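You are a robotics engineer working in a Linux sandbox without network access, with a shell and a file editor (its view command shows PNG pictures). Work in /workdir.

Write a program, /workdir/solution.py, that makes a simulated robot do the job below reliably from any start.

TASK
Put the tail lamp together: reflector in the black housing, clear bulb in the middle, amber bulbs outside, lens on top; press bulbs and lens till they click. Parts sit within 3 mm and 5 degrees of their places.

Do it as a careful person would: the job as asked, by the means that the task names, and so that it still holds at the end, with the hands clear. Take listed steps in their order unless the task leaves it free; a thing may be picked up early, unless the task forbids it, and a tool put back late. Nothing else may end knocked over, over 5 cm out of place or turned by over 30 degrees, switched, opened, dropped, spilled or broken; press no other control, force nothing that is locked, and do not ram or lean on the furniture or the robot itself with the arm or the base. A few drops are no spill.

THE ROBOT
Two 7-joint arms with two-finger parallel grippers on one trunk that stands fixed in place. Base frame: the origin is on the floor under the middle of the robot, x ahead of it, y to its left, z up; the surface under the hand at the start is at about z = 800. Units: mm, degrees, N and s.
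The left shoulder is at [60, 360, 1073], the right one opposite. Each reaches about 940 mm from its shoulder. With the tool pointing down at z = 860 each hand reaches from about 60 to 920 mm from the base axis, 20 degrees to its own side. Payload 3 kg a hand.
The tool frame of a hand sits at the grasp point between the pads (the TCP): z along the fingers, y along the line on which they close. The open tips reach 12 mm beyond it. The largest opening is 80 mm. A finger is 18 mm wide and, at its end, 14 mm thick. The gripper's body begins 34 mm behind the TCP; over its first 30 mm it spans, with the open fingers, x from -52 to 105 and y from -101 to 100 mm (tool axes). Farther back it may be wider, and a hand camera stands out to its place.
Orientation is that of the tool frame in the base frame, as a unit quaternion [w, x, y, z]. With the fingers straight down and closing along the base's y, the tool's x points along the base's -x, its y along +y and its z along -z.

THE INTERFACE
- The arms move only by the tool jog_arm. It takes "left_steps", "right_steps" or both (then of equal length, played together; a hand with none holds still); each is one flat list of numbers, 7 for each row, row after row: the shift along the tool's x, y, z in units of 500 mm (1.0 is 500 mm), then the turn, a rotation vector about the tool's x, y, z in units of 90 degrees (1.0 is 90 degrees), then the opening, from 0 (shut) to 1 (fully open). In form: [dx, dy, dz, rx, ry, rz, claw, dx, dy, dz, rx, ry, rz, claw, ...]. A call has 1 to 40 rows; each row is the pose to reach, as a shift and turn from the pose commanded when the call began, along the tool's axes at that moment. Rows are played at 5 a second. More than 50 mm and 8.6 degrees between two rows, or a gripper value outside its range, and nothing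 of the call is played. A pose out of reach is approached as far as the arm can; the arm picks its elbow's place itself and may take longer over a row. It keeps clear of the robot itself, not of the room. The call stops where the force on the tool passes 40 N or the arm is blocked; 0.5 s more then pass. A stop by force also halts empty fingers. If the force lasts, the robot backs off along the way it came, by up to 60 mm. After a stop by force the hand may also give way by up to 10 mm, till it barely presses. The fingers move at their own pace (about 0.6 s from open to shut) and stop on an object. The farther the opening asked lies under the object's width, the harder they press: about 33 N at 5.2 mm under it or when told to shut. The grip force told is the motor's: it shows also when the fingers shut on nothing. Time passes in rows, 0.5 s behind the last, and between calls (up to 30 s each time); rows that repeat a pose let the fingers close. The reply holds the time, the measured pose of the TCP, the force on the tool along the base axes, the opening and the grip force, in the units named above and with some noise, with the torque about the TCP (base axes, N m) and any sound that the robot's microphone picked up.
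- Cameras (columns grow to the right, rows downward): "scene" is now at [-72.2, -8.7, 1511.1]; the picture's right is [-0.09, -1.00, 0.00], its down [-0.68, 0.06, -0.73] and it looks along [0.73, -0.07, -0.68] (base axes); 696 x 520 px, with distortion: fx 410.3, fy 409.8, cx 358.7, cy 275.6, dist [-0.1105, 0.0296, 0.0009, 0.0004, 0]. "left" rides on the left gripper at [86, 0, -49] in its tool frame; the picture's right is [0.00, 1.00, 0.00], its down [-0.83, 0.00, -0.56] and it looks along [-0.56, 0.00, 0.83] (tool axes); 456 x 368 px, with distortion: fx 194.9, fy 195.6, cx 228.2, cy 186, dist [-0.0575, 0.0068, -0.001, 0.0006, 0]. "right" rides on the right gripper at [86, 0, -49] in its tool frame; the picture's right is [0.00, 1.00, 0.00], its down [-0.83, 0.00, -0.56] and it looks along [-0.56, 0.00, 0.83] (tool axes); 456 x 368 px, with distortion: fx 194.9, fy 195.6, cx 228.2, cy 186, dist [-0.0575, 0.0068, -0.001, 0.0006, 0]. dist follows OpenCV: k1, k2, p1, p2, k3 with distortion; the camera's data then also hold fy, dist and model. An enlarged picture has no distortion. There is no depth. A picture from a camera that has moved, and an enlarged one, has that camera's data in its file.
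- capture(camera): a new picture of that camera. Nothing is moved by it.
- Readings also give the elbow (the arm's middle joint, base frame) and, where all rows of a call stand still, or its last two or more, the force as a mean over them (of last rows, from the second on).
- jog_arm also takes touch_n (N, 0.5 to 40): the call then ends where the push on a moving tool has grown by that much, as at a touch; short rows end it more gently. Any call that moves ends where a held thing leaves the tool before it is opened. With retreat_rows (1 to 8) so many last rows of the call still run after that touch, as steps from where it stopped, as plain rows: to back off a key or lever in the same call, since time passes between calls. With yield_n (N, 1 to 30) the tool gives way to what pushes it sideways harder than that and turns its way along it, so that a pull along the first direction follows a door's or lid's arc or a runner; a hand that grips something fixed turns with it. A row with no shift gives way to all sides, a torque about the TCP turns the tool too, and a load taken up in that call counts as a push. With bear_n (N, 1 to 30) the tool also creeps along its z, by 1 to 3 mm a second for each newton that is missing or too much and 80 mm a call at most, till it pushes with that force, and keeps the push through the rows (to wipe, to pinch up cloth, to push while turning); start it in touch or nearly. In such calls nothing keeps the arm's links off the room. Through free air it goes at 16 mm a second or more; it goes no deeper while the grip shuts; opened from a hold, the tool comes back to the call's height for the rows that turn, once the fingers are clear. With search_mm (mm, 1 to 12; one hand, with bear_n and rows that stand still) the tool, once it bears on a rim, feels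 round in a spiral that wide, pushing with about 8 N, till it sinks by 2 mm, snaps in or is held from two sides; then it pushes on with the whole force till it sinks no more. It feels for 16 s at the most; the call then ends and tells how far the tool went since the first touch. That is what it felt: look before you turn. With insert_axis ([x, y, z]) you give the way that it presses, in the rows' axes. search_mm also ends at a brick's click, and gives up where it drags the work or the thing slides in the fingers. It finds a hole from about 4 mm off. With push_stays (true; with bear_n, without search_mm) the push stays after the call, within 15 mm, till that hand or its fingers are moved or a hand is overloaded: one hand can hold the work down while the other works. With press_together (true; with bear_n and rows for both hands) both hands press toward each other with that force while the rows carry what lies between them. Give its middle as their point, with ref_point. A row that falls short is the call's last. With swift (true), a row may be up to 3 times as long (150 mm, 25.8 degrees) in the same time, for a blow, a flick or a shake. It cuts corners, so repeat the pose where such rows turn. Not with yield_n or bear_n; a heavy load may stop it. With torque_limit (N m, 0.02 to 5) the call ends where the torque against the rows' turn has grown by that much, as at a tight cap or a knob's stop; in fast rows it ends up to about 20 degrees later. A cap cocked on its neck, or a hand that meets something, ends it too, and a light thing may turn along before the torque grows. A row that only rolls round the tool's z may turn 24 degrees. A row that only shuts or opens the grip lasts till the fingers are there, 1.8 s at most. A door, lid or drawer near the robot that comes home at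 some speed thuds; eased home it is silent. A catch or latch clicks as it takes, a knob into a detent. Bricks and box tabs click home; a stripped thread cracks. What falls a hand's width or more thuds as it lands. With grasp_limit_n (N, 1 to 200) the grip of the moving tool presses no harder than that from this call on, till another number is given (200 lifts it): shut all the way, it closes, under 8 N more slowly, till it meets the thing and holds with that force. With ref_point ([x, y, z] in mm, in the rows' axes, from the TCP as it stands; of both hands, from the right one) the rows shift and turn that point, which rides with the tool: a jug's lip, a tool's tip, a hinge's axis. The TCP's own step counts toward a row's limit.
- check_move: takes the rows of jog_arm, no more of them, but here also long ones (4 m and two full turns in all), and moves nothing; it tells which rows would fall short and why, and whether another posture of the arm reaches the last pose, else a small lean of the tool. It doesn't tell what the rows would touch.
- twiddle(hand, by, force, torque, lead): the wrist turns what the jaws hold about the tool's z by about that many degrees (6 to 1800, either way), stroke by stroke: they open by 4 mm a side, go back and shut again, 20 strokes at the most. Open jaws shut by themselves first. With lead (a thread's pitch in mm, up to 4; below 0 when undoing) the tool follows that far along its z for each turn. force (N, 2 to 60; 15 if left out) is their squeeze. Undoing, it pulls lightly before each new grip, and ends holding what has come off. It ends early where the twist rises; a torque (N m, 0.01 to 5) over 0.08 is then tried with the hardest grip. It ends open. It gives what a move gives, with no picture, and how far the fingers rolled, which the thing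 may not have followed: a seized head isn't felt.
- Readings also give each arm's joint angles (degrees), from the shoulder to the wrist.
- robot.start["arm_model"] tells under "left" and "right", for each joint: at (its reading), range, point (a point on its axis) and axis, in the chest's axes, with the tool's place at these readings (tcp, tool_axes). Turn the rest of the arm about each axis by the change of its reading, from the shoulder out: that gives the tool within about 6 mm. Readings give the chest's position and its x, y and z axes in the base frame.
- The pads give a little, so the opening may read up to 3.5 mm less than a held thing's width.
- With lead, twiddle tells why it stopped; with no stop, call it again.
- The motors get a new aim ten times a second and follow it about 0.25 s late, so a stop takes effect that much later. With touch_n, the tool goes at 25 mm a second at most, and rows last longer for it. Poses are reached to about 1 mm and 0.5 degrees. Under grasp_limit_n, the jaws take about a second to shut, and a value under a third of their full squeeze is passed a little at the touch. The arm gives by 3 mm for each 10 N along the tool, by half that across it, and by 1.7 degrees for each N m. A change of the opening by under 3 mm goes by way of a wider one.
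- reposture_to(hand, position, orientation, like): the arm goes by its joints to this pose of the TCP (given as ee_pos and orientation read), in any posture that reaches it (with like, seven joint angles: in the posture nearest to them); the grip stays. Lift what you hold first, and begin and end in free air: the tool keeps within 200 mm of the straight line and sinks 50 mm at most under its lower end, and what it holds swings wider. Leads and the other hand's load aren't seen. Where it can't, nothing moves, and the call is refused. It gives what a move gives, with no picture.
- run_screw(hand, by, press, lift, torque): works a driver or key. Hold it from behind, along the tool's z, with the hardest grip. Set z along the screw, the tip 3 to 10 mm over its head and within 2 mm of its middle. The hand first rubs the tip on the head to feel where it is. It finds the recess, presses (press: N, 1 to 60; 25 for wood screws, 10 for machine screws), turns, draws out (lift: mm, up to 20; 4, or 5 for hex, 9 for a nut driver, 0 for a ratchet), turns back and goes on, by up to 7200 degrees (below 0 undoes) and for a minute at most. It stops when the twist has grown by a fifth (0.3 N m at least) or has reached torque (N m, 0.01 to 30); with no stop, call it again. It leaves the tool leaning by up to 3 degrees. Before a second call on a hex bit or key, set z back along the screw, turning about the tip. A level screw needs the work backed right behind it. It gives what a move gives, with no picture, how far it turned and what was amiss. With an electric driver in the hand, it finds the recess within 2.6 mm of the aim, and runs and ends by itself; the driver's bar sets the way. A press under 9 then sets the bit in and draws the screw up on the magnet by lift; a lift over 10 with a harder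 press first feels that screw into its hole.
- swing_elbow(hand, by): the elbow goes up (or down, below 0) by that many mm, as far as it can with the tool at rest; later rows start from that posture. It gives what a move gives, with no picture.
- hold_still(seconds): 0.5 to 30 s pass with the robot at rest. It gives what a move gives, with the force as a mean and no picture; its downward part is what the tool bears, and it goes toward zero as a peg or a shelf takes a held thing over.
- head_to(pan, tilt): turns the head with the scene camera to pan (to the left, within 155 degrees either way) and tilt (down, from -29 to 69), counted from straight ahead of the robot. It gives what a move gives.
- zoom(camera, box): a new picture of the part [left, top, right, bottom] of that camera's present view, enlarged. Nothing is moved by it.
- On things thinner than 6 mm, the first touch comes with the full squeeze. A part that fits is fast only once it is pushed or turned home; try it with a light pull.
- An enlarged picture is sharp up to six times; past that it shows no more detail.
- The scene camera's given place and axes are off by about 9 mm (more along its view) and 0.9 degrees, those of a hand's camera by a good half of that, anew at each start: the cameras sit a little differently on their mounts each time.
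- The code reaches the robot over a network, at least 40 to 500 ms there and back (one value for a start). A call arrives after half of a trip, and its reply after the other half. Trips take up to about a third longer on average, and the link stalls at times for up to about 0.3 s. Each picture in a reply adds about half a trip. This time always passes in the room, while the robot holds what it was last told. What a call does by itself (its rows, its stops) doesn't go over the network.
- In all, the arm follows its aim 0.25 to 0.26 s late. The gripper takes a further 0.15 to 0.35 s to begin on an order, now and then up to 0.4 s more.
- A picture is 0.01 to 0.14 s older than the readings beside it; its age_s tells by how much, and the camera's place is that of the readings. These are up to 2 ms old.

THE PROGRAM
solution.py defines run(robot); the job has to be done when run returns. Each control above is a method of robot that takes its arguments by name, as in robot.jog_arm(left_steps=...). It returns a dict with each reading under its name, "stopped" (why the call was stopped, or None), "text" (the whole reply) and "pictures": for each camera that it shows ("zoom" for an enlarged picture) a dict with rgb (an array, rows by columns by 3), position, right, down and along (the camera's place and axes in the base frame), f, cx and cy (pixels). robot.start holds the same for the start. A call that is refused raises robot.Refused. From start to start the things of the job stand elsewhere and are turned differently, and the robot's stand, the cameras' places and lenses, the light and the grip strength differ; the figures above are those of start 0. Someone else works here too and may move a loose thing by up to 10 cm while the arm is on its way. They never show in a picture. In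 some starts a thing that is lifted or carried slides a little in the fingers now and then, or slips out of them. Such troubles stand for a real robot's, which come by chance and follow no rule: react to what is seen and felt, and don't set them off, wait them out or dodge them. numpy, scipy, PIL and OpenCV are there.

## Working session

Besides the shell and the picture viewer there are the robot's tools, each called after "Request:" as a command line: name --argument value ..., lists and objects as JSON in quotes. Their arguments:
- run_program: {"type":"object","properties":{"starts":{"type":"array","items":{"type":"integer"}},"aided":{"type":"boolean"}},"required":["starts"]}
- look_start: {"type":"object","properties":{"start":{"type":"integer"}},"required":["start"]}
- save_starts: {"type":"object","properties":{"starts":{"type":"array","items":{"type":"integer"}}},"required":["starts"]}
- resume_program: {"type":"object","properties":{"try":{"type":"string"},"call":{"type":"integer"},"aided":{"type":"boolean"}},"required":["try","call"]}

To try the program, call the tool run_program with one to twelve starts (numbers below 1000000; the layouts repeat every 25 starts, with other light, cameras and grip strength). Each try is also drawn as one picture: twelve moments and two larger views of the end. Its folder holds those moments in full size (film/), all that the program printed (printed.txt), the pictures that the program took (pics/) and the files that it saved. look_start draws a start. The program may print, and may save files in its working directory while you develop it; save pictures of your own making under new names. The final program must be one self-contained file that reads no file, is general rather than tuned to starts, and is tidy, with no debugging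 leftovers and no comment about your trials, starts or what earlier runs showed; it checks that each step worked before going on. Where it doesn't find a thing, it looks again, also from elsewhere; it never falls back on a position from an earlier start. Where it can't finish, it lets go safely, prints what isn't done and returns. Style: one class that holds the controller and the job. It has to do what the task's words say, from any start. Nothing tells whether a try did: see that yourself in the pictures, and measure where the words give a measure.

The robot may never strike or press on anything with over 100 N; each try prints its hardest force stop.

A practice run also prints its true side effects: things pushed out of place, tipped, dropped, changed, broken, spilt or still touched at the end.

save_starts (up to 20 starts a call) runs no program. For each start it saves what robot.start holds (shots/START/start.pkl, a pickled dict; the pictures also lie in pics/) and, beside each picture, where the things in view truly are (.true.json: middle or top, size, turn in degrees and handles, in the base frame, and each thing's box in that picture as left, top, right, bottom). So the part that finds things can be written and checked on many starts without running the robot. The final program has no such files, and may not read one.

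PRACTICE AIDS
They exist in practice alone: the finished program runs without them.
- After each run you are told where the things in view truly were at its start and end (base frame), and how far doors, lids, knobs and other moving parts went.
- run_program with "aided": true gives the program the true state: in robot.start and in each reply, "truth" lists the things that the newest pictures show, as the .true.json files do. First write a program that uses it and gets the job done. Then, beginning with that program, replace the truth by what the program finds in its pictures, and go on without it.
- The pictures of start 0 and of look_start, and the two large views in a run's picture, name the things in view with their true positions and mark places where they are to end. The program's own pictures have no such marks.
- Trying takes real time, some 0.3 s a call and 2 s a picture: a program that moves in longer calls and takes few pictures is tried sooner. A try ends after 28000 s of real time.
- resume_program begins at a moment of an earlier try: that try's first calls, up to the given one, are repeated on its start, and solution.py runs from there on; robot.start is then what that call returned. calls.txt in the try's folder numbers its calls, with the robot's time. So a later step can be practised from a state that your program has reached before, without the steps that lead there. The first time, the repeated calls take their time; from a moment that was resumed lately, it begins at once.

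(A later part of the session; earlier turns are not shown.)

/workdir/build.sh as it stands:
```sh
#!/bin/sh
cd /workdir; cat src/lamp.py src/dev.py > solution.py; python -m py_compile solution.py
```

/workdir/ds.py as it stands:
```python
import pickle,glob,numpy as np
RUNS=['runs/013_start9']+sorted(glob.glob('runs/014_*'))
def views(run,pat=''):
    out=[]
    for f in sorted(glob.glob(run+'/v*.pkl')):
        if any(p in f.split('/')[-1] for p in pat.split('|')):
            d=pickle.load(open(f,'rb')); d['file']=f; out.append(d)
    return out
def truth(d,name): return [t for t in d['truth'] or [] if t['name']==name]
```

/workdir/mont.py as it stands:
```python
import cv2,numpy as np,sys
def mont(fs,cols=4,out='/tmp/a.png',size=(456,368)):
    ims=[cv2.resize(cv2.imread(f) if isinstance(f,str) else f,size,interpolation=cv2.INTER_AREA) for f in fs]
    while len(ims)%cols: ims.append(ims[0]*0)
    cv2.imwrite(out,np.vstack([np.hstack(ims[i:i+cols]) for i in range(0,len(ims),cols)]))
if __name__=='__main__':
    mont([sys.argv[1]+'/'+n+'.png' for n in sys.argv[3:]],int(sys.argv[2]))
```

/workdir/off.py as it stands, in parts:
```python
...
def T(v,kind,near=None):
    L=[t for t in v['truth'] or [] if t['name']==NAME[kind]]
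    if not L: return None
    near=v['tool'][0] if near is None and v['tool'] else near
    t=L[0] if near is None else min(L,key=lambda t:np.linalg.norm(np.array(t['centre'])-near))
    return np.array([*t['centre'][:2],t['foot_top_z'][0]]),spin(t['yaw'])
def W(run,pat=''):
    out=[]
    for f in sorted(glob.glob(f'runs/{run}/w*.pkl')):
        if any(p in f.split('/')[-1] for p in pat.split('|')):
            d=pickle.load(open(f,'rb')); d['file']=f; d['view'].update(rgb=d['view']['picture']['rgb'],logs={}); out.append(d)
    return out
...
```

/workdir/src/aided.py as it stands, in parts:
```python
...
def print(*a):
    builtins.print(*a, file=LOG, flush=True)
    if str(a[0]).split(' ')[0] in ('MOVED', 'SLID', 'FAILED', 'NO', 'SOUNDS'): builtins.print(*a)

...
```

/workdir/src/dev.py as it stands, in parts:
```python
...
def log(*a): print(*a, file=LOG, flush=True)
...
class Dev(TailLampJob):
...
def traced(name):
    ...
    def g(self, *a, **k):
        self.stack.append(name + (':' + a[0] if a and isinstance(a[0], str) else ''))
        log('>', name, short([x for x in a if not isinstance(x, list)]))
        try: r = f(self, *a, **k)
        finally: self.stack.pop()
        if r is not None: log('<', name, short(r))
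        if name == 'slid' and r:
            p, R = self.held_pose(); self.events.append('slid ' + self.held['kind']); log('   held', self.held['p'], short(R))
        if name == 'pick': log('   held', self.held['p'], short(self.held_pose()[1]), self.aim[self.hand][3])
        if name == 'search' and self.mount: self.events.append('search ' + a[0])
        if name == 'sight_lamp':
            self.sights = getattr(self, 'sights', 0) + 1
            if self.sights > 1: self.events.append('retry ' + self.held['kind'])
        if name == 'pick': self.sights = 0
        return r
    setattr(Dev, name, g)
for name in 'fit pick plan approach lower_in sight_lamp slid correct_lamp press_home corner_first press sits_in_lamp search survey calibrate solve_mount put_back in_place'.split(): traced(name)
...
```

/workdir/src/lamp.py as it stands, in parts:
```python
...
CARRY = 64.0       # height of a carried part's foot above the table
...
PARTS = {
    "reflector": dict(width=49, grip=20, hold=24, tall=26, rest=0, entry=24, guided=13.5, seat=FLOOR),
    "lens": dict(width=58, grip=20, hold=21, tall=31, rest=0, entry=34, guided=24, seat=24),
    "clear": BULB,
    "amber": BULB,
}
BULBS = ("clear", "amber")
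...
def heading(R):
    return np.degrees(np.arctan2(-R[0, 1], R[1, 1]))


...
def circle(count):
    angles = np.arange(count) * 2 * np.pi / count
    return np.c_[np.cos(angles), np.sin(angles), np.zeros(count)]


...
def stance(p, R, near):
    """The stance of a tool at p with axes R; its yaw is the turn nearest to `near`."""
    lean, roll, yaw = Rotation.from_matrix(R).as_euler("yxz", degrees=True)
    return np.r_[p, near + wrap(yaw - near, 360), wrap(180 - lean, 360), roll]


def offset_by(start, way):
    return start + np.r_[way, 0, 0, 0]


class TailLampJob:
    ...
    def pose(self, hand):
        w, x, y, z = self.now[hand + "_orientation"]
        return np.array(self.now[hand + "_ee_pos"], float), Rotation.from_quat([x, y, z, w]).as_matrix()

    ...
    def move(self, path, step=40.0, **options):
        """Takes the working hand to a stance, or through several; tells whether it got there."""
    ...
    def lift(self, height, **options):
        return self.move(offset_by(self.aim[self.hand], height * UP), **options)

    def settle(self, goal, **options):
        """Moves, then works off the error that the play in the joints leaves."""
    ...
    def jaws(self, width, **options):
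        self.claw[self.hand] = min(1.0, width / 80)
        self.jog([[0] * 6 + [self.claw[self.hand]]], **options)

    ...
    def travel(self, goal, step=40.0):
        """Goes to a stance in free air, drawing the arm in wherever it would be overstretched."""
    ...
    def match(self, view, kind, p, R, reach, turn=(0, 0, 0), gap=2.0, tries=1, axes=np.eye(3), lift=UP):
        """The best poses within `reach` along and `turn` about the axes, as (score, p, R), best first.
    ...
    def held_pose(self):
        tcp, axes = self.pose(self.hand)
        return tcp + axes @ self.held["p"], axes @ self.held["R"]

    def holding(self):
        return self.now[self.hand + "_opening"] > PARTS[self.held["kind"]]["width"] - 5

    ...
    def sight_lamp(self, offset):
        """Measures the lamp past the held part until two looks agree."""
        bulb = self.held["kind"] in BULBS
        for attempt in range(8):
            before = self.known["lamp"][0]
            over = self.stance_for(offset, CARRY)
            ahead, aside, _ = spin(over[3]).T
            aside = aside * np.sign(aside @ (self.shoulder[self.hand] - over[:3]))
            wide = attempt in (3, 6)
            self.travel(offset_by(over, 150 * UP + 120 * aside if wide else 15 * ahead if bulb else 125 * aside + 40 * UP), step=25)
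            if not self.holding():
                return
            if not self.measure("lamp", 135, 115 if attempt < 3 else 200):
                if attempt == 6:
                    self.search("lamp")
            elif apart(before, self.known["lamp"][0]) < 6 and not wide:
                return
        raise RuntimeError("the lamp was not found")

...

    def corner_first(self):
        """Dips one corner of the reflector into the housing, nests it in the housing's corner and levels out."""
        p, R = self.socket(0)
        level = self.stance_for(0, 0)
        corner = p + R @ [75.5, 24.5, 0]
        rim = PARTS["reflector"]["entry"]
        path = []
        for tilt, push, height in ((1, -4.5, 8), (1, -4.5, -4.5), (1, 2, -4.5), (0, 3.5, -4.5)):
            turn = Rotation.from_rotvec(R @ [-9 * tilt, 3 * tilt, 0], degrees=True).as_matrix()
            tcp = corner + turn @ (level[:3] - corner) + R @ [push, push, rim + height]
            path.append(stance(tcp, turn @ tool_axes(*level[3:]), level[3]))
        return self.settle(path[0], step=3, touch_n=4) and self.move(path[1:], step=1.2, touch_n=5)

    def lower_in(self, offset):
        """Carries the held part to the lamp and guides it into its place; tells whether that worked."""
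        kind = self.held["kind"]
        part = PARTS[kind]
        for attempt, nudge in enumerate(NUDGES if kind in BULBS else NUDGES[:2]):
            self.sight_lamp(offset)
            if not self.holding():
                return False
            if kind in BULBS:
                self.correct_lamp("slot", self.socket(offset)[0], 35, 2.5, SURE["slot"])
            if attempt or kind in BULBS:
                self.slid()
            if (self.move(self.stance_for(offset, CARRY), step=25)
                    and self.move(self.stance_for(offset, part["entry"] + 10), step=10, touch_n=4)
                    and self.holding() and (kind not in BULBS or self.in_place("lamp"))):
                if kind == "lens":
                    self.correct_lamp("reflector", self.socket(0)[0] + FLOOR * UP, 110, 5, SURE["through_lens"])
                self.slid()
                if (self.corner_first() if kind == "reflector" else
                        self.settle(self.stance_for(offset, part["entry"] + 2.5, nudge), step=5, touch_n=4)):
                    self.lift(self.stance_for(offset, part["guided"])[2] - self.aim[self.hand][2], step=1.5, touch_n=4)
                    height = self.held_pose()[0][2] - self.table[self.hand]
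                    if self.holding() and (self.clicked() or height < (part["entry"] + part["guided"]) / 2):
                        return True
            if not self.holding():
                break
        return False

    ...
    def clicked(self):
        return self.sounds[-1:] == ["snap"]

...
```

Request:
run_program --starts '[218,222,221]' --aided true

```text
start 218: the program ran to its end; ended at 487 s after 307 calls; force stops 0; side effects: none; picture: runs/023_start218/film.png
truly, at the start (base frame, mm): tail lamp housing middle [732.0, -165.0, 812.0], turned -84.0 degrees; lamp reflector middle [628.0, 35.0, 813.0], turned -86.0 degrees; amber bulb middle [710.0, 68.0, 830.0], turned -92.0 degrees; clear bulb middle [709.0, 24.0, 830.0], turned -92.0 degrees; amber bulb middle [711.0, 112.0, 830.0], turned -92.0 degrees; tail lamp lens middle [614.0, -250.0, 815.0], turned -71.0 degrees; bulb block middle [710.0, 68.0, 809.0], turned -92.0 degrees; used spark plug middle [840.0, -251.0, 810.0], turned -102.0 degrees; new spark plug middle [840.0, -303.0, 810.0], turned -82.0 degrees; long engine bolt middle [839.0, -110.0, 808.0], turned -80.0 degrees; vice jaw middle [950.0, 144.0, 868.0], slid to 36.0 (shut 0.0, open 60.0); vice handle middle [950.0, 153.0, 852.0], turned to 3240.0 degrees (shut 0.0, open 5400.0); blue rag middle [866.0, -392.0, 803.0], its own corners [[794.0, -336.0, 803.0], [814.0, -464.0, 803.0], [940.0, -448.0, 805.0], [921.0, -320.0, 804.0]], 100% lying open; wire brush middle [930.0, -200.0, 820.0], turned -87.0 degrees; battery pack latch middle [844.0, -500.0, 831.0], turned to -0.0 degrees (shut 0.0, open 14.0)
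truly, at the end (base frame, mm): tail lamp housing middle [740.0, -174.0, 812.0], turned -86.0 degrees; lamp reflector middle [627.0, 37.0, 813.0], turned -86.0 degrees; amber bulb middle [710.0, 68.0, 830.0], turned -92.0 degrees; clear bulb middle [709.0, 24.0, 830.0], turned -92.0 degrees; amber bulb middle [711.0, 112.0, 830.0], turned -92.0 degrees; tail lamp lens middle [589.0, -321.0, 815.0], turned -69.0 degrees
truly, parts that move: vice jaw slides from 0 (shut) to 60 (open) mm: 36 at the start, 36 to 36 on the way, 36 at the end; vice handle turns from 0 (shut) to 5400 (open) degrees: 3240 at the start, 3240 to 3240 on the way, 3240 at the end; battery pack latch turns from 0 (shut) to 14 (open) degrees: -0 at the start, -0 to -0 on the way, -0 at the end; spark plug tester button slides from 0 (shut) to 3 (open) mm: -0 at the start, -0 to -0 on the way, -0 at the end; contact arm of the spark plug tester turns from 0 (shut) to 108 (open) degrees: 108 at the start, 108 to 108 on the way, 108 at the end
{0: [(False, 23), (True, 14), (True, 14), (True, 15), (False, 15)], 1: [(True, 13), (True, 14), (True, 14), (True, 15), (True, 15)], 2: [(True, 14), (False, 20), (False, 20), (True, 15), (True, 15)], 3: [('w', 14), ('w', 13), ('w', 15), ('w', 16), ('w', 15)]}
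Stopped: x. Not fitted: reflector, clear, amber, amber, lens
['retry reflector', 'slid reflector', 'retry reflector', 'slid reflector', 'retry reflector', 'retry reflector', 'retry reflector', 'retry reflector', 'retry reflector', 'slid reflector', 'retry reflector', 'slid reflector', 'retry reflector', 'retry reflector', 'retry reflector', 'slid reflector', 'retry reflector', 'retry reflector', 'retry reflector', 'retry reflector', 'slid reflector', 'retry reflector', 'slid reflector', 'retry reflector', 'retry reflector', 'retry reflector', 'slid reflector'] t=487 cpu=70 pics=78

start 222: the program ran to its end; ended at 514 s after 329 calls; force stops 0; side effects: none; picture: runs/023_start222/film.png
truly, at the start (base frame, mm): tail lamp housing middle [722.0, -177.0, 812.0], turned -78.0 degrees; lamp reflector middle [596.0, 24.0, 813.0], turned -103.0 degrees; amber bulb middle [714.0, 34.0, 830.0], turned -108.0 degrees; clear bulb middle [701.0, -8.0, 830.0], turned -108.0 degrees; amber bulb middle [728.0, 75.0, 830.0], turned -108.0 degrees; tail lamp lens middle [606.0, -170.0, 815.0], turned -103.0 degrees; bulb block middle [714.0, 34.0, 809.0], turned -108.0 degrees; vice jaw middle [950.0, 144.0, 868.0], slid to 36.0 (shut 0.0, open 60.0); vice handle middle [950.0, 153.0, 852.0], turned to 3240.0 degrees (shut 0.0, open 5400.0)
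truly, at the end (base frame, mm): tail lamp housing middle [727.0, -171.0, 812.0], turned -79.0 degrees; lamp reflector middle [620.0, 81.0, 813.0], turned -103.0 degrees; amber bulb middle [714.0, 34.0, 830.0], turned -108.0 degrees; clear bulb middle [701.0, -8.0, 830.0], turned -108.0 degrees; amber bulb middle [728.0, 75.0, 830.0], turned -108.0 degrees; tail lamp lens middle [606.0, -170.0, 815.0], turned -103.0 degrees
truly, parts that move: vice jaw slides from 0 (shut) to 60 (open) mm: 36 at the start, 36 to 36 on the way, 36 at the end; vice handle turns from 0 (shut) to 5400 (open) degrees: 3240 at the start, 3240 to 3240 on the way, 3240 at the end; battery pack latch turns from 0 (shut) to 14 (open) degrees: -0 at the start, -0 to -0 on the way, -0 at the end; spark plug tester button slides from 0 (shut) to 3 (open) mm: -0 at the start, -0 to -0 on the way, -0 at the end; contact arm of the spark plug tester turns from 0 (shut) to 108 (open) degrees: 108 at the start, 108 to 108 on the way, 108 at the end
{0: [(True, 13), (True, 13), (True, 14), (False, 15), (False, 16)], 1: [(True, 14), (True, 14), (True, 14), (False, 15), (False, 15)], 2: [(True, 15), (False, 24), (True, 20), (True, 15), (True, 15)], 3: [('w', 13), ('w', 14), ('w', 14), ('w', 15), ('w', 15)]}
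Stopped: x. Not fitted: reflector, clear, amber, amber, lens
['retry reflector', 'retry reflector', 'retry reflector', 'retry reflector', 'retry reflector', 'retry reflector', 'retry reflector', 'retry reflector', 'retry reflector', 'retry reflector', 'retry reflector', 'slid reflector', 'retry reflector', 'slid reflector', 'retry reflector', 'retry reflector', 'retry reflector', 'retry reflector', 'slid reflector', 'retry reflector', 'retry reflector', 'retry reflector'] t=514 cpu=71 pics=80

start 221: the program ran to its end; ended at 143 s after 87 calls; force stops 0; side effects: none; picture: runs/023_start221/film.png
truly, at the start (base frame, mm): tail lamp housing middle [711.0, -161.0, 812.0], turned -80.0 degrees; lamp reflector middle [631.0, 87.0, 813.0], turned 81.0 degrees; amber bulb middle [770.0, 109.0, 830.0], turned -88.0 degrees; clear bulb middle [772.0, 65.0, 830.0], turned -88.0 degrees; amber bulb middle [769.0, 153.0, 830.0], turned -88.0 degrees; tail lamp lens middle [590.0, -143.0, 815.0], turned -83.0 degrees; bulb block middle [770.0, 109.0, 809.0], turned -88.0 degrees; vice jaw middle [950.0, 194.0, 868.0], slid to 36.0 (shut 0.0, open 60.0); vice handle middle [950.0, 203.0, 852.0], turned to 3240.0 degrees (shut 0.0, open 5400.0); long engine bolt middle [839.0, -60.0, 808.0], turned -80.0 degrees
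truly, at the end (base frame, mm): tail lamp housing middle [712.0, -162.0, 812.0], turned -81.0 degrees; lamp reflector middle [653.0, -176.0, 813.0], turned 96.0 degrees; amber bulb middle [770.0, 109.0, 830.0], turned -88.0 degrees; clear bulb middle [772.0, 65.0, 830.0], turned -88.0 degrees; amber bulb middle [769.0, 153.0, 830.0], turned -88.0 degrees; tail lamp lens middle [589.0, -143.0, 815.0], turned -84.0 degrees
truly, parts that move: vice jaw slides from 0 (shut) to 60 (open) mm: 36 at the start, 36 to 36 on the way, 36 at the end; vice handle turns from 0 (shut) to 5400 (open) degrees: 3240 at the start, 3240 to 3240 on the way, 3240 at the end; battery pack latch turns from 0 (shut) to 14 (open) degrees: -0 at the start, -0 to -0 on the way, -0 at the end; contact arm of the spark plug tester turns from 0 (shut) to 108 (open) degrees: 108 at the start, 108 to 108 on the way, 108 at the end
{0: [(True, 14)], 1: [(True, 12)], 2: [(True, 15)]}
Stopped: x. Not fitted: reflector, clear, amber, amber, lens
['slid reflector', 'retry reflector', 'slid reflector', 'retry reflector', 'slid reflector', 'STOP stopped in row 6 (right hand): the held thing left the tool; the commanded pose ', 'retry reflector', 'slid reflector', 'slid reflector'] t=142 cpu=29 pics=29
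```

```bash
cd /workdir && python - <<'EOF'
import glob,re,os
for d in sorted(glob.glob('runs/0*')):
    f=d+'/log.txt'
    if not os.path.exists(f): continue
    kind=None; ev=[]; L=open(f).read().split('\n'); tpick=None; t=0; z=None
    for i,l in enumerate(L):
        m=re.match(r'> (?:fit|pick) \(?(\w+)',l)
        if m: kind=m[1]
        m=re.match(r'\s+(\d+\.\d) [lr] .*?\[([-\d., ]+)\] F',l)
        if m: t=float(m[1]); z=m[2]
        if l.startswith('   held') and 'grasp' not in l and not L[i-1].startswith('< slid'): tpick=t
        if 'left the tool' in l: ev.append(f'OUT:{kind}@{t-(tpick or 0):.0f}s[{z}]')
        if l.startswith('< slid True'): ev.append('slid:'+str(kind))
    if ev: print(d[5:],ev)
EOF
ls runs | wc -l
```

```text
015_start0 ['slid:reflector']
016_start102 ['slid:reflector']
016_start105 ['slid:reflector', 'slid:amber', 'slid:lens']
017_start0 ['slid:reflector', 'slid:reflector']
017_start102 ['slid:reflector', 'slid:lens']
017_start103 ['slid:reflector', 'slid:lens']
018_start201 ['slid:clear', 'slid:amber', 'OUT:lens@6s[575.7, -213.2, 928.5]']
018_start206 ['slid:lens', 'slid:lens']
018_start207 ['slid:reflector']
018_start209 ['slid:reflector']
018_start211 ['slid:clear']
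018_start212 ['OUT:reflector@6s[645.9, 30.2, 899.4]', 'OUT:reflector@4s[621.8, 33.1, 890.0]', 'slid:reflector', 'slid:reflector', 'slid:reflector', 'slid:reflector', 'slid:reflector', 'OUT:reflector@171s[727.2, -150.2, 868.4]']
018_start213 ['slid:reflector', 'slid:reflector', 'slid:reflector', 'slid:reflector', 'slid:reflector', 'OUT:reflector@127s[693.3, -137.4, 920.2]']
018_start216 ['slid:reflector', 'slid:reflector', 'slid:amber', 'slid:amber']
019_start212 ['OUT:reflector@4s[646.3, 33.3, 899.6]', 'slid:reflector', 'OUT:reflector@4s[654.4, 27.9, 899.4]', 'slid:reflector', 'slid:reflector', 'slid:reflector', 'slid:reflector', 'slid:reflector', 'slid:reflector']
019_start213 ['slid:reflector']
020_start212 ['OUT:reflector@3s[645.5, 32.0, 898.0]', 'slid:reflector', 'slid:lens']
020_start218 ['slid:reflector', 'slid:lens']
020_start219 ['slid:amber', 'OUT:lens@2s[620.4, -37.6, 894.3]']
020_start220 ['slid:amber', 'OUT:lens@3s[638.5, -270.1, 898.2]']
020_start221 ['slid:clear']
020_start222 ['slid:reflector']
020_start223 ['slid:reflector']
020_start224 ['slid:reflector', 'slid:reflector', 'slid:reflector', 'slid:reflector']
021_start224 ['slid:reflector']
022_start218 ['slid:reflector']
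022_start223 ['slid:reflector']
022_start224 ['slid:reflector', 'slid:reflector', 'OUT:reflector@123s[534.7, -102.4, 938.2]', 'slid:reflector']
023_start218 ['slid:reflector', 'slid:reflector', 'slid:reflector', 'slid:reflector', 'slid:reflector', 'slid:reflector', 'slid:reflector', 'slid:reflector']
023_start221 ['slid:reflector', 'slid:reflector', 'slid:reflector', 'OUT:reflector@68s[629.9, -174.0, 927.5]', 'slid:reflector', 'slid:reflector']
023_start222 ['slid:reflector', 'slid:reflector', 'slid:reflector']
67
```

```bash
cd /workdir && cp src/lamp.py src/lamp_v2.py && python - <<'EOF'
s=open('src/lamp.py').read()
a=s.index("    def corner_first(self):"); b=s.index("    def lower_in(self, offset):")
s=s[:a]+'''    def entered(self):
        part = PARTS[self.held["kind"]]
        height = self.held_pose()[0][2] - self.table[self.hand]
        return self.holding() and (self.clicked() or height < (part["entry"] + part["guided"]) / 2)

    def feel_in(self):
        """Circles the held part on the rim that it has met, bearing down lightly, so that it finds its way in."""
        start = self.aim[self.hand]
        spiral = np.tile(circle(8), (3, 1)) * np.linspace(0.8, 3, 24)[:, None]
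        self.move([offset_by(start, way) for way in spiral] + [start], step=1, bear_n=2)
        self.aim[self.hand] = stance(*self.pose(self.hand), start[3])

'''+s[b:]
old=s[s.index('                if (self.corner_first() if kind'):s.index('            if not self.holding():\n                break')]
new='''                if self.settle(self.stance_for(offset, part["entry"] + 2.5, nudge), step=5, touch_n=4):
                    self.lift(self.stance_for(offset, part["guided"])[2] - self.aim[self.hand][2], step=1.5, touch_n=4)
                    if kind not in BULBS and self.holding() and not self.entered():
                        self.feel_in()
                    if self.entered():
                        return True
'''
s=s.replace(old,new)
open('src/lamp.py','w').write(s)
d=open('src/dev.py').read().replace('corner_first','feel_in').replace("        if name == 'pick': self.sights = 0\n","        if name == 'pick': self.sights = 0\n        if name == 'feel_in': self.events.append('feel ' + self.held['kind'])\n")
open('src/dev.py','w').write(d)
EOF
cat > src/exp4.py <<'EOF'

_sf = TailLampJob.stance_for
_rng = np.random.default_rng(5)
def stance_for(self, offset, height, nudge=(0, 0)):
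    if self.held['kind'] not in BULBS and height < 40:
        a = self.known['lamp'][0][0] * 7 + (self.held['kind'] == 'lens') * 2
        nudge = 1.8 * np.array([np.cos(a // 7), np.sin(a // 7)])
    return _sf(self, offset, height, nudge)
Dev.stance_for = stance_for
EOF
cat src/lamp.py src/dev.py src/exp4.py > solution.py; python -m py_compile solution.py
```

```text
(no output)
```

Request:
run_program --starts '[218,223,224,212]' --aided true

```text
start 218: the program ran to its end; ended at 256 s after 205 calls; force stops 0; side effects: none; picture: runs/024_start218/film.png
truly, at the start (base frame, mm): tail lamp housing middle [732.0, -165.0, 812.0], turned -84.0 degrees; lamp reflector middle [628.0, 35.0, 813.0], turned -86.0 degrees; amber bulb middle [710.0, 68.0, 830.0], turned -92.0 degrees; clear bulb middle [709.0, 24.0, 830.0], turned -92.0 degrees; amber bulb middle [711.0, 112.0, 830.0], turned -92.0 degrees; tail lamp lens middle [614.0, -250.0, 815.0], turned -71.0 degrees; bulb block middle [710.0, 68.0, 809.0], turned -92.0 degrees; used spark plug middle [840.0, -251.0, 810.0], turned -102.0 degrees; new spark plug middle [840.0, -303.0, 810.0], turned -82.0 degrees; long engine bolt middle [839.0, -110.0, 808.0], turned -80.0 degrees; vice jaw middle [950.0, 144.0, 868.0], slid to 36.0 (shut 0.0, open 60.0); vice handle middle [950.0, 153.0, 852.0], turned to 3240.0 degrees (shut 0.0, open 5400.0); blue rag middle [866.0, -392.0, 803.0], its own corners [[794.0, -336.0, 803.0], [814.0, -464.0, 803.0], [940.0, -448.0, 805.0], [921.0, -320.0, 804.0]], 100% lying open; wire brush middle [930.0, -200.0, 820.0], turned -87.0 degrees; battery pack latch middle [844.0, -500.0, 831.0], turned to -0.0 degrees (shut 0.0, open 14.0)
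truly, at the end (base frame, mm): tail lamp housing middle [733.0, -168.0, 812.0], turned -85.0 degrees; lamp reflector middle [733.0, -168.0, 821.0], turned -85.0 degrees; amber bulb middle [738.0, -218.0, 829.0], turned -84.0 degrees; clear bulb middle [733.0, -168.0, 829.0], turned -84.0 degrees; amber bulb middle [728.0, -118.0, 829.0], turned -85.0 degrees; tail lamp lens middle [733.0, -168.0, 840.0], turned -85.0 degrees
truly, parts that move: vice jaw slides from 0 (shut) to 60 (open) mm: 36 at the start, 36 to 36 on the way, 36 at the end; vice handle turns from 0 (shut) to 5400 (open) degrees: 3240 at the start, 3240 to 3240 on the way, 3240 at the end; battery pack latch turns from 0 (shut) to 14 (open) degrees: -0 at the start, -0 to -0 on the way, -0 at the end; spark plug tester button slides from 0 (shut) to 3 (open) mm: -0 at the start, -0 to -0 on the way, -0 at the end; contact arm of the spark plug tester turns from 0 (shut) to 108 (open) degrees: 108 at the start, 108 to 108 on the way, 108 at the end
The tail lamp is together.
[] t=256 cpu=42 pics=63

start 223: the program ran to its end; ended at 327 s after 227 calls; force stops 0; side effects: none; picture: runs/024_start223/film.png
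truly, at the start (base frame, mm): tail lamp housing middle [769.0, -21.0, 812.0], turned -80.0 degrees; lamp reflector middle [643.0, 105.0, 813.0], turned -113.0 degrees; amber bulb middle [772.0, 156.0, 830.0], turned -59.0 degrees; clear bulb middle [795.0, 118.0, 830.0], turned -59.0 degrees; amber bulb middle [749.0, 193.0, 830.0], turned -59.0 degrees; tail lamp lens middle [636.0, -131.0, 815.0], turned -97.0 degrees; bulb block middle [772.0, 156.0, 809.0], turned -59.0 degrees; new spark plug middle [890.0, -203.0, 810.0], turned -82.0 degrees; used spark plug middle [890.0, -151.0, 810.0], turned -102.0 degrees
truly, at the end (base frame, mm): tail lamp housing middle [767.0, -18.0, 812.0], turned -80.0 degrees; lamp reflector middle [767.0, -19.0, 821.0], turned -80.0 degrees; amber bulb middle [776.0, -68.0, 829.0], turned -79.0 degrees; clear bulb middle [767.0, -18.0, 829.0], turned -79.0 degrees; amber bulb middle [758.0, 31.0, 829.0], turned -79.0 degrees; tail lamp lens middle [767.0, -18.0, 840.0], turned -80.0 degrees
truly, parts that move: battery pack latch turns from 0 (shut) to 14 (open) degrees: -0 at the start, -0 to -0 on the way, -0 at the end; contact arm of the spark plug tester turns from 0 (shut) to 108 (open) degrees: 108 at the start, 108 to 108 on the way, 108 at the end; vice jaw slides from 0 (shut) to 60 (open) mm: 36 at the start, 36 to 36 on the way, 36 at the end; vice handle turns from 0 (shut) to 5400 (open) degrees: 3240 at the start, 3240 to 3240 on the way, 3240 at the end; spark plug tester button slides from 0 (shut) to 3 (open) mm: -0 at the start, -0 to -0 on the way, -0 at the end
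The tail lamp is together.
[] t=327 cpu=48 pics=71

start 224: the program ran to its end; ended at 277 s after 203 calls; force stops 0; side effects: none; picture: runs/024_start224/film.png
truly, at the start (base frame, mm): tail lamp housing middle [657.0, -117.0, 812.0], turned -96.0 degrees; lamp reflector middle [538.0, 17.0, 813.0], turned -123.0 degrees; amber bulb middle [657.0, 56.0, 830.0], turned -96.0 degrees; clear bulb middle [652.0, 12.0, 830.0], turned -96.0 degrees; amber bulb middle [662.0, 99.0, 830.0], turned -96.0 degrees; tail lamp lens middle [571.0, -302.0, 815.0], turned 103.0 degrees; vice jaw middle [850.0, 144.0, 868.0], slid to 36.0 (shut 0.0, open 60.0); vice handle middle [850.0, 153.0, 852.0], turned to 3240.0 degrees (shut 0.0, open 5400.0); bulb block middle [657.0, 56.0, 809.0], turned -96.0 degrees; long engine bolt middle [739.0, -110.0, 808.0], turned -80.0 degrees; used spark plug middle [740.0, -251.0, 810.0], turned -102.0 degrees; new spark plug middle [740.0, -303.0, 810.0], turned -82.0 degrees; wire brush middle [830.0, -200.0, 820.0], turned -87.0 degrees
truly, at the end (base frame, mm): tail lamp housing middle [658.0, -118.0, 812.0], turned -96.0 degrees; lamp reflector middle [659.0, -118.0, 821.0], turned -96.0 degrees; amber bulb middle [653.0, -168.0, 829.0], turned -96.0 degrees; clear bulb middle [658.0, -118.0, 829.0], turned -97.0 degrees; amber bulb middle [664.0, -69.0, 829.0], turned -97.0 degrees; tail lamp lens middle [658.0, -118.0, 840.0], turned 84.0 degrees
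truly, parts that move: vice jaw slides from 0 (shut) to 60 (open) mm: 36 at the start, 36 to 36 on the way, 36 at the end; vice handle turns from 0 (shut) to 5400 (open) degrees: 3240 at the start, 3240 to 3240 on the way, 3240 at the end; battery pack latch turns from 0 (shut) to 14 (open) degrees: -0 at the start, -0 to -0 on the way, -0 at the end; spark plug tester button slides from 0 (shut) to 3 (open) mm: -0 at the start, -0 to -0 on the way, -0 at the end; contact arm of the spark plug tester turns from 0 (shut) to 108 (open) degrees: 108 at the start, 108 to 108 on the way, 108 at the end
The tail lamp is together.
['slid reflector', 'slid amber'] t=277 cpu=43 pics=63

start 212: the program ran to its end; ended at 451 s after 238 calls; force stops 0; side effects: none; picture: runs/024_start212/film.png
truly, at the start (base frame, mm): tail lamp housing middle [731.0, -150.0, 812.0], turned 73.0 degrees; lamp reflector middle [647.0, 31.0, 813.0], turned -95.0 degrees; amber bulb middle [740.0, 38.0, 830.0], turned -95.0 degrees; clear bulb middle [736.0, -6.0, 830.0], turned -95.0 degrees; amber bulb middle [745.0, 81.0, 830.0], turned -95.0 degrees; tail lamp lens middle [605.0, -242.0, 815.0], turned 71.0 degrees; bulb block middle [740.0, 38.0, 809.0], turned -95.0 degrees; vice jaw middle [950.0, 144.0, 868.0], slid to 36.0 (shut 0.0, open 60.0); vice handle middle [950.0, 153.0, 852.0], turned to 3240.0 degrees (shut 0.0, open 5400.0); long engine bolt middle [839.0, -110.0, 808.0], turned -80.0 degrees; used spark plug middle [840.0, -251.0, 810.0], turned -102.0 degrees
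truly, at the end (base frame, mm): tail lamp housing middle [700.0, -194.0, 812.0], turned 72.0 degrees; lamp reflector middle [700.0, -194.0, 821.0], turned -108.0 degrees; amber bulb middle [684.0, -242.0, 829.0], turned -108.0 degrees; clear bulb middle [700.0, -194.0, 829.0], turned -108.0 degrees; amber bulb middle [716.0, -147.0, 829.0], turned -109.0 degrees; tail lamp lens middle [700.0, -194.0, 840.0], turned 71.0 degrees
truly, parts that move: vice jaw slides from 0 (shut) to 60 (open) mm: 36 at the start, 36 to 36 on the way, 36 at the end; vice handle turns from 0 (shut) to 5400 (open) degrees: 3240 at the start, 3240 to 3240 on the way, 3240 at the end; battery pack latch turns from 0 (shut) to 14 (open) degrees: -0 at the start, -0 to -0 on the way, -0 at the end; spark plug tester button slides from 0 (shut) to 3 (open) mm: -0 at the start, -0 to -0 on the way, -0 at the end; contact arm of the spark plug tester turns from 0 (shut) to 108 (open) degrees: 108 at the start, 108 to 108 on the way, 108 at the end
The tail lamp is together.
['STOP stopped in row 8 (right hand): the held thing left the tool; the commanded pose ', 'search reflector', 'STOP stopped in row 5 (right hand): the held thing left the tool; the commanded pose ', 'search reflector', 'slid clear', 'slid amber', 'slid lens'] t=451 cpu=73 pics=76
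```

```bash
cd /workdir && for r in 024_start218 024_start223; do grep -n -A12 "^> lower_in" runs/$r/log.txt >/dev/null; python - $r <<'EOF'
import sys,re
L=open(f'runs/{sys.argv[1]}/log.txt').read().split('\n')
idx=[i for i,l in enumerate(L) if l.startswith('< lower_in')]
for i in (idx[0],idx[-1]): print('\n'.join(re.sub(r'q47 \S+ \S+','',x)[:170] for x in L[i-4:i+4])); print()
EOF
done; python - <<'EOF'
from off import *
last=None
for d in W('024_start212'):
    t=T(d,'housing')
    if t is not None and (last is None or np.linalg.norm(t[0]-last)>1.5): print(d['file'],t[0],heading(t[1]), d['known'].get('lamp',[None])[0]); last=t[0]
EOF
```

```text
    76.9 r {'touch_n': 4} [730.3, -166.3, 850.2] F [-0.3, 0.0, 0.1] M [-0.01, 0.01, -0.02] op 48.5 18.0    
    77.9 r {'touch_n': 4} [731.1, -166.3, 850.4] F [0.0, 0.2, -0.8] M [0.0, 0.02, -0.03] op 48.5 18.4    
    78.9 r {'touch_n': 4} [731.5, -164.8, 850.0] F [0.8, -1.1, 0.0] M [0.01, 0.03, 0.01] op 48.5 18.1    
    81.4 r {'touch_n': 4} [731.3, -165.5, 837.9] F [0.0, 0.1, -0.3] M [0.02, -0.01, -0.01] op 48.5 18.1    
< lower_in True
    82.6 r  [731.3, -165.5, 838.0] F [0.1, 0.4, 0.1] M [0.04, 0.03, 0.03] op 62.7 0.0    
> sits_in_lamp (reflector 0)
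    84.3 r  [731.3, -165.1, 900.8] F [1.7, -0.1, 0.1] M [0.01, 0.01, 0.01] op 62.7 0.0    

    239.8 r {'touch_n': 4} [732.1, -168.0, 856.4] F [0.8, -0.3, -1.1] M [-0.05, -0.02, -0.03] op 57.9 18.1    
    240.8 r {'touch_n': 4} [732.1, -166.6, 857.0] F [0.5, 0.1, -0.6] M [-0.01, -0.01, 0.02] op 57.9 18.6    
    241.8 r {'touch_n': 4} [732.6, -168.2, 855.7] F [-0.7, 0.1, -0.6] M [-0.01, 0.01, 0.04] op 57.9 18.5    
    244.3 r {'touch_n': 4} [733.1, -168.7, 845.0] F [-0.5, 0.2, 1.9] M [0.0, -0.02, 0.02] op 57.9 18.9    
< lower_in True
> press ()
    245.5 r  [732.8, -168.6, 843.8] F [-1.7, -1.2, 5.3] M [-0.01, 0.03, 0.01] op 57.9 18.8   snap 
    247.1 r  [732.8, -168.7, 843.7] F [-0.3, 0.9, -0.2] M [0.02, -0.01, 0.0] op 71.9 0.2    

    84.1 r {'touch_n': 4} [767.2, -26.1, 852.5] F [-0.5, 0.7, -0.9] M [0.01, -0.03, -0.03] op 48.4 18.4    
    85.2 r {'touch_n': 4} [767.2, -25.1, 852.4] F [-0.5, 0.0, -1.0] M [0.0, 0.02, 0.0] op 48.4 18.0    
    86.3 r {'touch_n': 4} [767.6, -25.6, 852.0] F [0.0, 0.2, 0.1] M [-0.04, -0.03, -0.01] op 48.4 19.0    
    89.0 r {'touch_n': 4} [767.3, -24.0, 839.2] F [0.3, -0.3, 0.0] M [-0.02, 0.0, -0.03] op 48.4 18.3    
< lower_in True
    90.3 r  [767.4, -24.0, 839.2] F [0.1, -0.6, -0.2] M [-0.01, -0.03, 0.03] op 63.4 0.0    
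> sits_in_lamp (reflector 0)
    92.2 r  [768.5, -26.3, 901.1] F [0.1, -1.0, 0.9] M [-0.01, -0.01, -0.02] op 63.4 0.0    

    307.6 l {'touch_n': 4} [765.1, -13.6, 859.1] F [-0.1, -0.1, -0.2] M [-0.04, -0.02, 0.02] op 57.7 19.5    
    308.7 l {'touch_n': 4} [765.2, -15.0, 858.7] F [-0.9, 0.0, -1.1] M [0.02, 0.02, 0.0] op 57.7 19.3    
    309.9 l {'touch_n': 4} [765.1, -14.9, 859.5] F [0.3, 0.9, 0.0] M [0.01, -0.03, 0.03] op 57.7 18.7    
    312.6 l {'touch_n': 4} [767.2, -15.3, 848.0] F [1.1, -0.7, 1.9] M [-0.03, 0.0, 0.01] op 57.7 18.9    
< lower_in True
> press ()
    313.9 l  [766.2, -15.1, 847.7] F [1.0, -0.1, 2.2] M [-0.07, 0.01, 0.0] op 57.7 18.9    
    315.3 l  [766.6, -15.0, 847.1] F [-0.1, 0.6, 3.9] M [-0.05, 0.03, -0.03] op 57.7 18.3   snap 

runs/024_start212/w001_search:lamp_survey:lamp.pkl [ 731. -150.  800.] 73.0 None
runs/024_start212/w014_calibrate.pkl [ 700. -192.  800.] 72.0 [ 730.   -153.96  800.  ]
runs/024_start212/w076_fit:lens_sits_in_lamp:lens.pkl [ 700. -194.  800.] 72.0 [ 700.55 -192.02  807.86]
```

```bash
cd /workdir && sed -i 's/nudge = 1.8/nudge = 3.0/' src/exp4.py && cat src/lamp.py src/dev.py src/exp4.py > solution.py; python -m py_compile solution.py
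```

```text
(no output)
```

Request:
run_program --starts '[223,222,217]' --aided true

```text
start 223: the program ran to its end; ended at 335 s after 224 calls; force stops 0; side effects: none; picture: runs/025_start223/film.png
truly, at the start (base frame, mm): tail lamp housing middle [769.0, -21.0, 812.0], turned -80.0 degrees; lamp reflector middle [643.0, 105.0, 813.0], turned -113.0 degrees; amber bulb middle [772.0, 156.0, 830.0], turned -59.0 degrees; clear bulb middle [795.0, 118.0, 830.0], turned -59.0 degrees; amber bulb middle [749.0, 193.0, 830.0], turned -59.0 degrees; tail lamp lens middle [636.0, -131.0, 815.0], turned -97.0 degrees; bulb block middle [772.0, 156.0, 809.0], turned -59.0 degrees; new spark plug middle [890.0, -203.0, 810.0], turned -82.0 degrees; used spark plug middle [890.0, -151.0, 810.0], turned -102.0 degrees
truly, at the end (base frame, mm): tail lamp housing middle [764.0, -22.0, 812.0], turned -80.0 degrees; lamp reflector middle [764.0, -23.0, 821.0], turned -81.0 degrees; amber bulb middle [772.0, -72.0, 829.0], turned -79.0 degrees; clear bulb middle [764.0, -22.0, 829.0], turned -80.0 degrees; amber bulb middle [755.0, 27.0, 829.0], turned -80.0 degrees; tail lamp lens middle [764.0, -22.0, 840.0], turned -81.0 degrees
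truly, parts that move: battery pack latch turns from 0 (shut) to 14 (open) degrees: -0 at the start, -0 to -0 on the way, -0 at the end; contact arm of the spark plug tester turns from 0 (shut) to 108 (open) degrees: 108 at the start, 108 to 108 on the way, 108 at the end; vice jaw slides from 0 (shut) to 60 (open) mm: 36 at the start, 36 to 36 on the way, 36 at the end; vice handle turns from 0 (shut) to 5400 (open) degrees: 3240 at the start, 3240 to 3240 on the way, 3240 at the end; spark plug tester button slides from 0 (shut) to 3 (open) mm: -0 at the start, -0 to -0 on the way, -0 at the end
The tail lamp is together.
['feel reflector', 'slid lens', 'feel lens'] t=335 cpu=46 pics=71

start 222: the program ran to its end; ended at 288 s after 218 calls; force stops 0; side effects: none; picture: runs/025_start222/film.png
truly, at the start (base frame, mm): tail lamp housing middle [722.0, -177.0, 812.0], turned -78.0 degrees; lamp reflector middle [596.0, 24.0, 813.0], turned -103.0 degrees; amber bulb middle [714.0, 34.0, 830.0], turned -108.0 degrees; clear bulb middle [701.0, -8.0, 830.0], turned -108.0 degrees; amber bulb middle [728.0, 75.0, 830.0], turned -108.0 degrees; tail lamp lens middle [606.0, -170.0, 815.0], turned -103.0 degrees; bulb block middle [714.0, 34.0, 809.0], turned -108.0 degrees; vice jaw middle [950.0, 144.0, 868.0], slid to 36.0 (shut 0.0, open 60.0); vice handle middle [950.0, 153.0, 852.0], turned to 3240.0 degrees (shut 0.0, open 5400.0)
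truly, at the end (base frame, mm): tail lamp housing middle [724.0, -180.0, 812.0], turned -77.0 degrees; lamp reflector middle [723.0, -180.0, 821.0], turned -77.0 degrees; amber bulb middle [735.0, -228.0, 829.0], turned -77.0 degrees; clear bulb middle [724.0, -180.0, 829.0], turned -77.0 degrees; amber bulb middle [712.0, -131.0, 829.0], turned -77.0 degrees; tail lamp lens middle [724.0, -180.0, 840.0], turned -77.0 degrees
truly, parts that move: vice jaw slides from 0 (shut) to 60 (open) mm: 36 at the start, 36 to 36 on the way, 36 at the end; vice handle turns from 0 (shut) to 5400 (open) degrees: 3240 at the start, 3240 to 3240 on the way, 3240 at the end; battery pack latch turns from 0 (shut) to 14 (open) degrees: -0 at the start, -0 to -0 on the way, -0 at the end; spark plug tester button slides from 0 (shut) to 3 (open) mm: -0 at the start, -0 to -0 on the way, -0 at the end; contact arm of the spark plug tester turns from 0 (shut) to 108 (open) degrees: 108 at the start, 108 to 108 on the way, 108 at the end
The tail lamp is together.
['feel reflector', 'feel lens'] t=288 cpu=44 pics=65

start 217: the program ran to its end; ended at 383 s after 251 calls; force stops 0; side effects: none; picture: runs/025_start217/film.png
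truly, at the start (base frame, mm): tail lamp housing middle [732.0, -266.0, 812.0], turned -107.0 degrees; lamp reflector middle [603.0, -90.0, 813.0], turned -84.0 degrees; amber bulb middle [764.0, -56.0, 830.0], turned -79.0 degrees; clear bulb middle [773.0, -99.0, 830.0], turned -79.0 degrees; amber bulb middle [756.0, -13.0, 830.0], turned -79.0 degrees; tail lamp lens middle [575.0, -269.0, 815.0], turned 91.0 degrees; bulb block middle [764.0, -56.0, 809.0], turned -79.0 degrees; new spark plug middle [840.0, -403.0, 810.0], turned -82.0 degrees; used spark plug middle [840.0, -351.0, 810.0], turned -102.0 degrees; blue rag middle [866.0, -492.0, 803.0], its own corners [[794.0, -436.0, 803.0], [814.0, -564.0, 803.0], [940.0, -548.0, 805.0], [921.0, -420.0, 804.0]], 100% lying open
truly, at the end (base frame, mm): tail lamp housing middle [737.0, -268.0, 812.0], turned -108.0 degrees; lamp reflector middle [738.0, -268.0, 821.0], turned -108.0 degrees; amber bulb middle [722.0, -315.0, 829.0], turned -108.0 degrees; clear bulb middle [737.0, -268.0, 829.0], turned -108.0 degrees; amber bulb middle [753.0, -220.0, 829.0], turned -108.0 degrees; tail lamp lens middle [737.0, -268.0, 840.0], turned 72.0 degrees
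truly, parts that move: spark plug tester button slides from 0 (shut) to 3 (open) mm: -0 at the start, -0 to -0 on the way, -0 at the end; vice jaw slides from 0 (shut) to 60 (open) mm: 36 at the start, 36 to 36 on the way, 36 at the end; vice handle turns from 0 (shut) to 5400 (open) degrees: 3240 at the start, 3240 to 3240 on the way, 3240 at the end; contact arm of the spark plug tester turns from 0 (shut) to 108 (open) degrees: 108 at the start, 108 to 108 on the way, 108 at the end
The tail lamp is together.
['feel reflector', 'retry reflector', 'feel reflector', 'search reflector', 'feel reflector', 'retry reflector', 'feel reflector'] t=383 cpu=51 pics=76
```

```bash
cd /workdir && cat > src/exp5.py <<'EOF'

_sl = Dev.sight_lamp
def sight_lamp(self, offset):
    kind = self.held['kind']
    if not hasattr(self, 'rng'): self.rng = np.random.default_rng(int(abs(sum(self.robot.start['right_ee_pos'])) * 10)); self.drops = {}
    n = self.drops[kind] = self.drops.get(kind, 0) + 1
    _sl(self, offset)
    if kind not in BULBS and n <= 2 and self.holding():
        over = self.stance_for(0, CARRY)
        way = np.r_[self.rng.normal(0, 16, 2), 0]
        if kind == 'reflector' and n == 1: way[:2] += (self.known['lens'][0] - self.known['lamp'][0])[:2]; way[2] = 40
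        q = offset_by(over, way); q[3] += self.rng.normal(0, 6)
        self.travel(q)
        self.jaws(80); self.jaws(0)
        log('#### DROP', kind, way); self.events.append(f'DROP {kind} {way.round()}')
Dev.sight_lamp = sight_lamp
EOF
cat src/lamp.py src/dev.py src/exp5.py > solution.py; python -m py_compile solution.py
```

```text
(no output)
```

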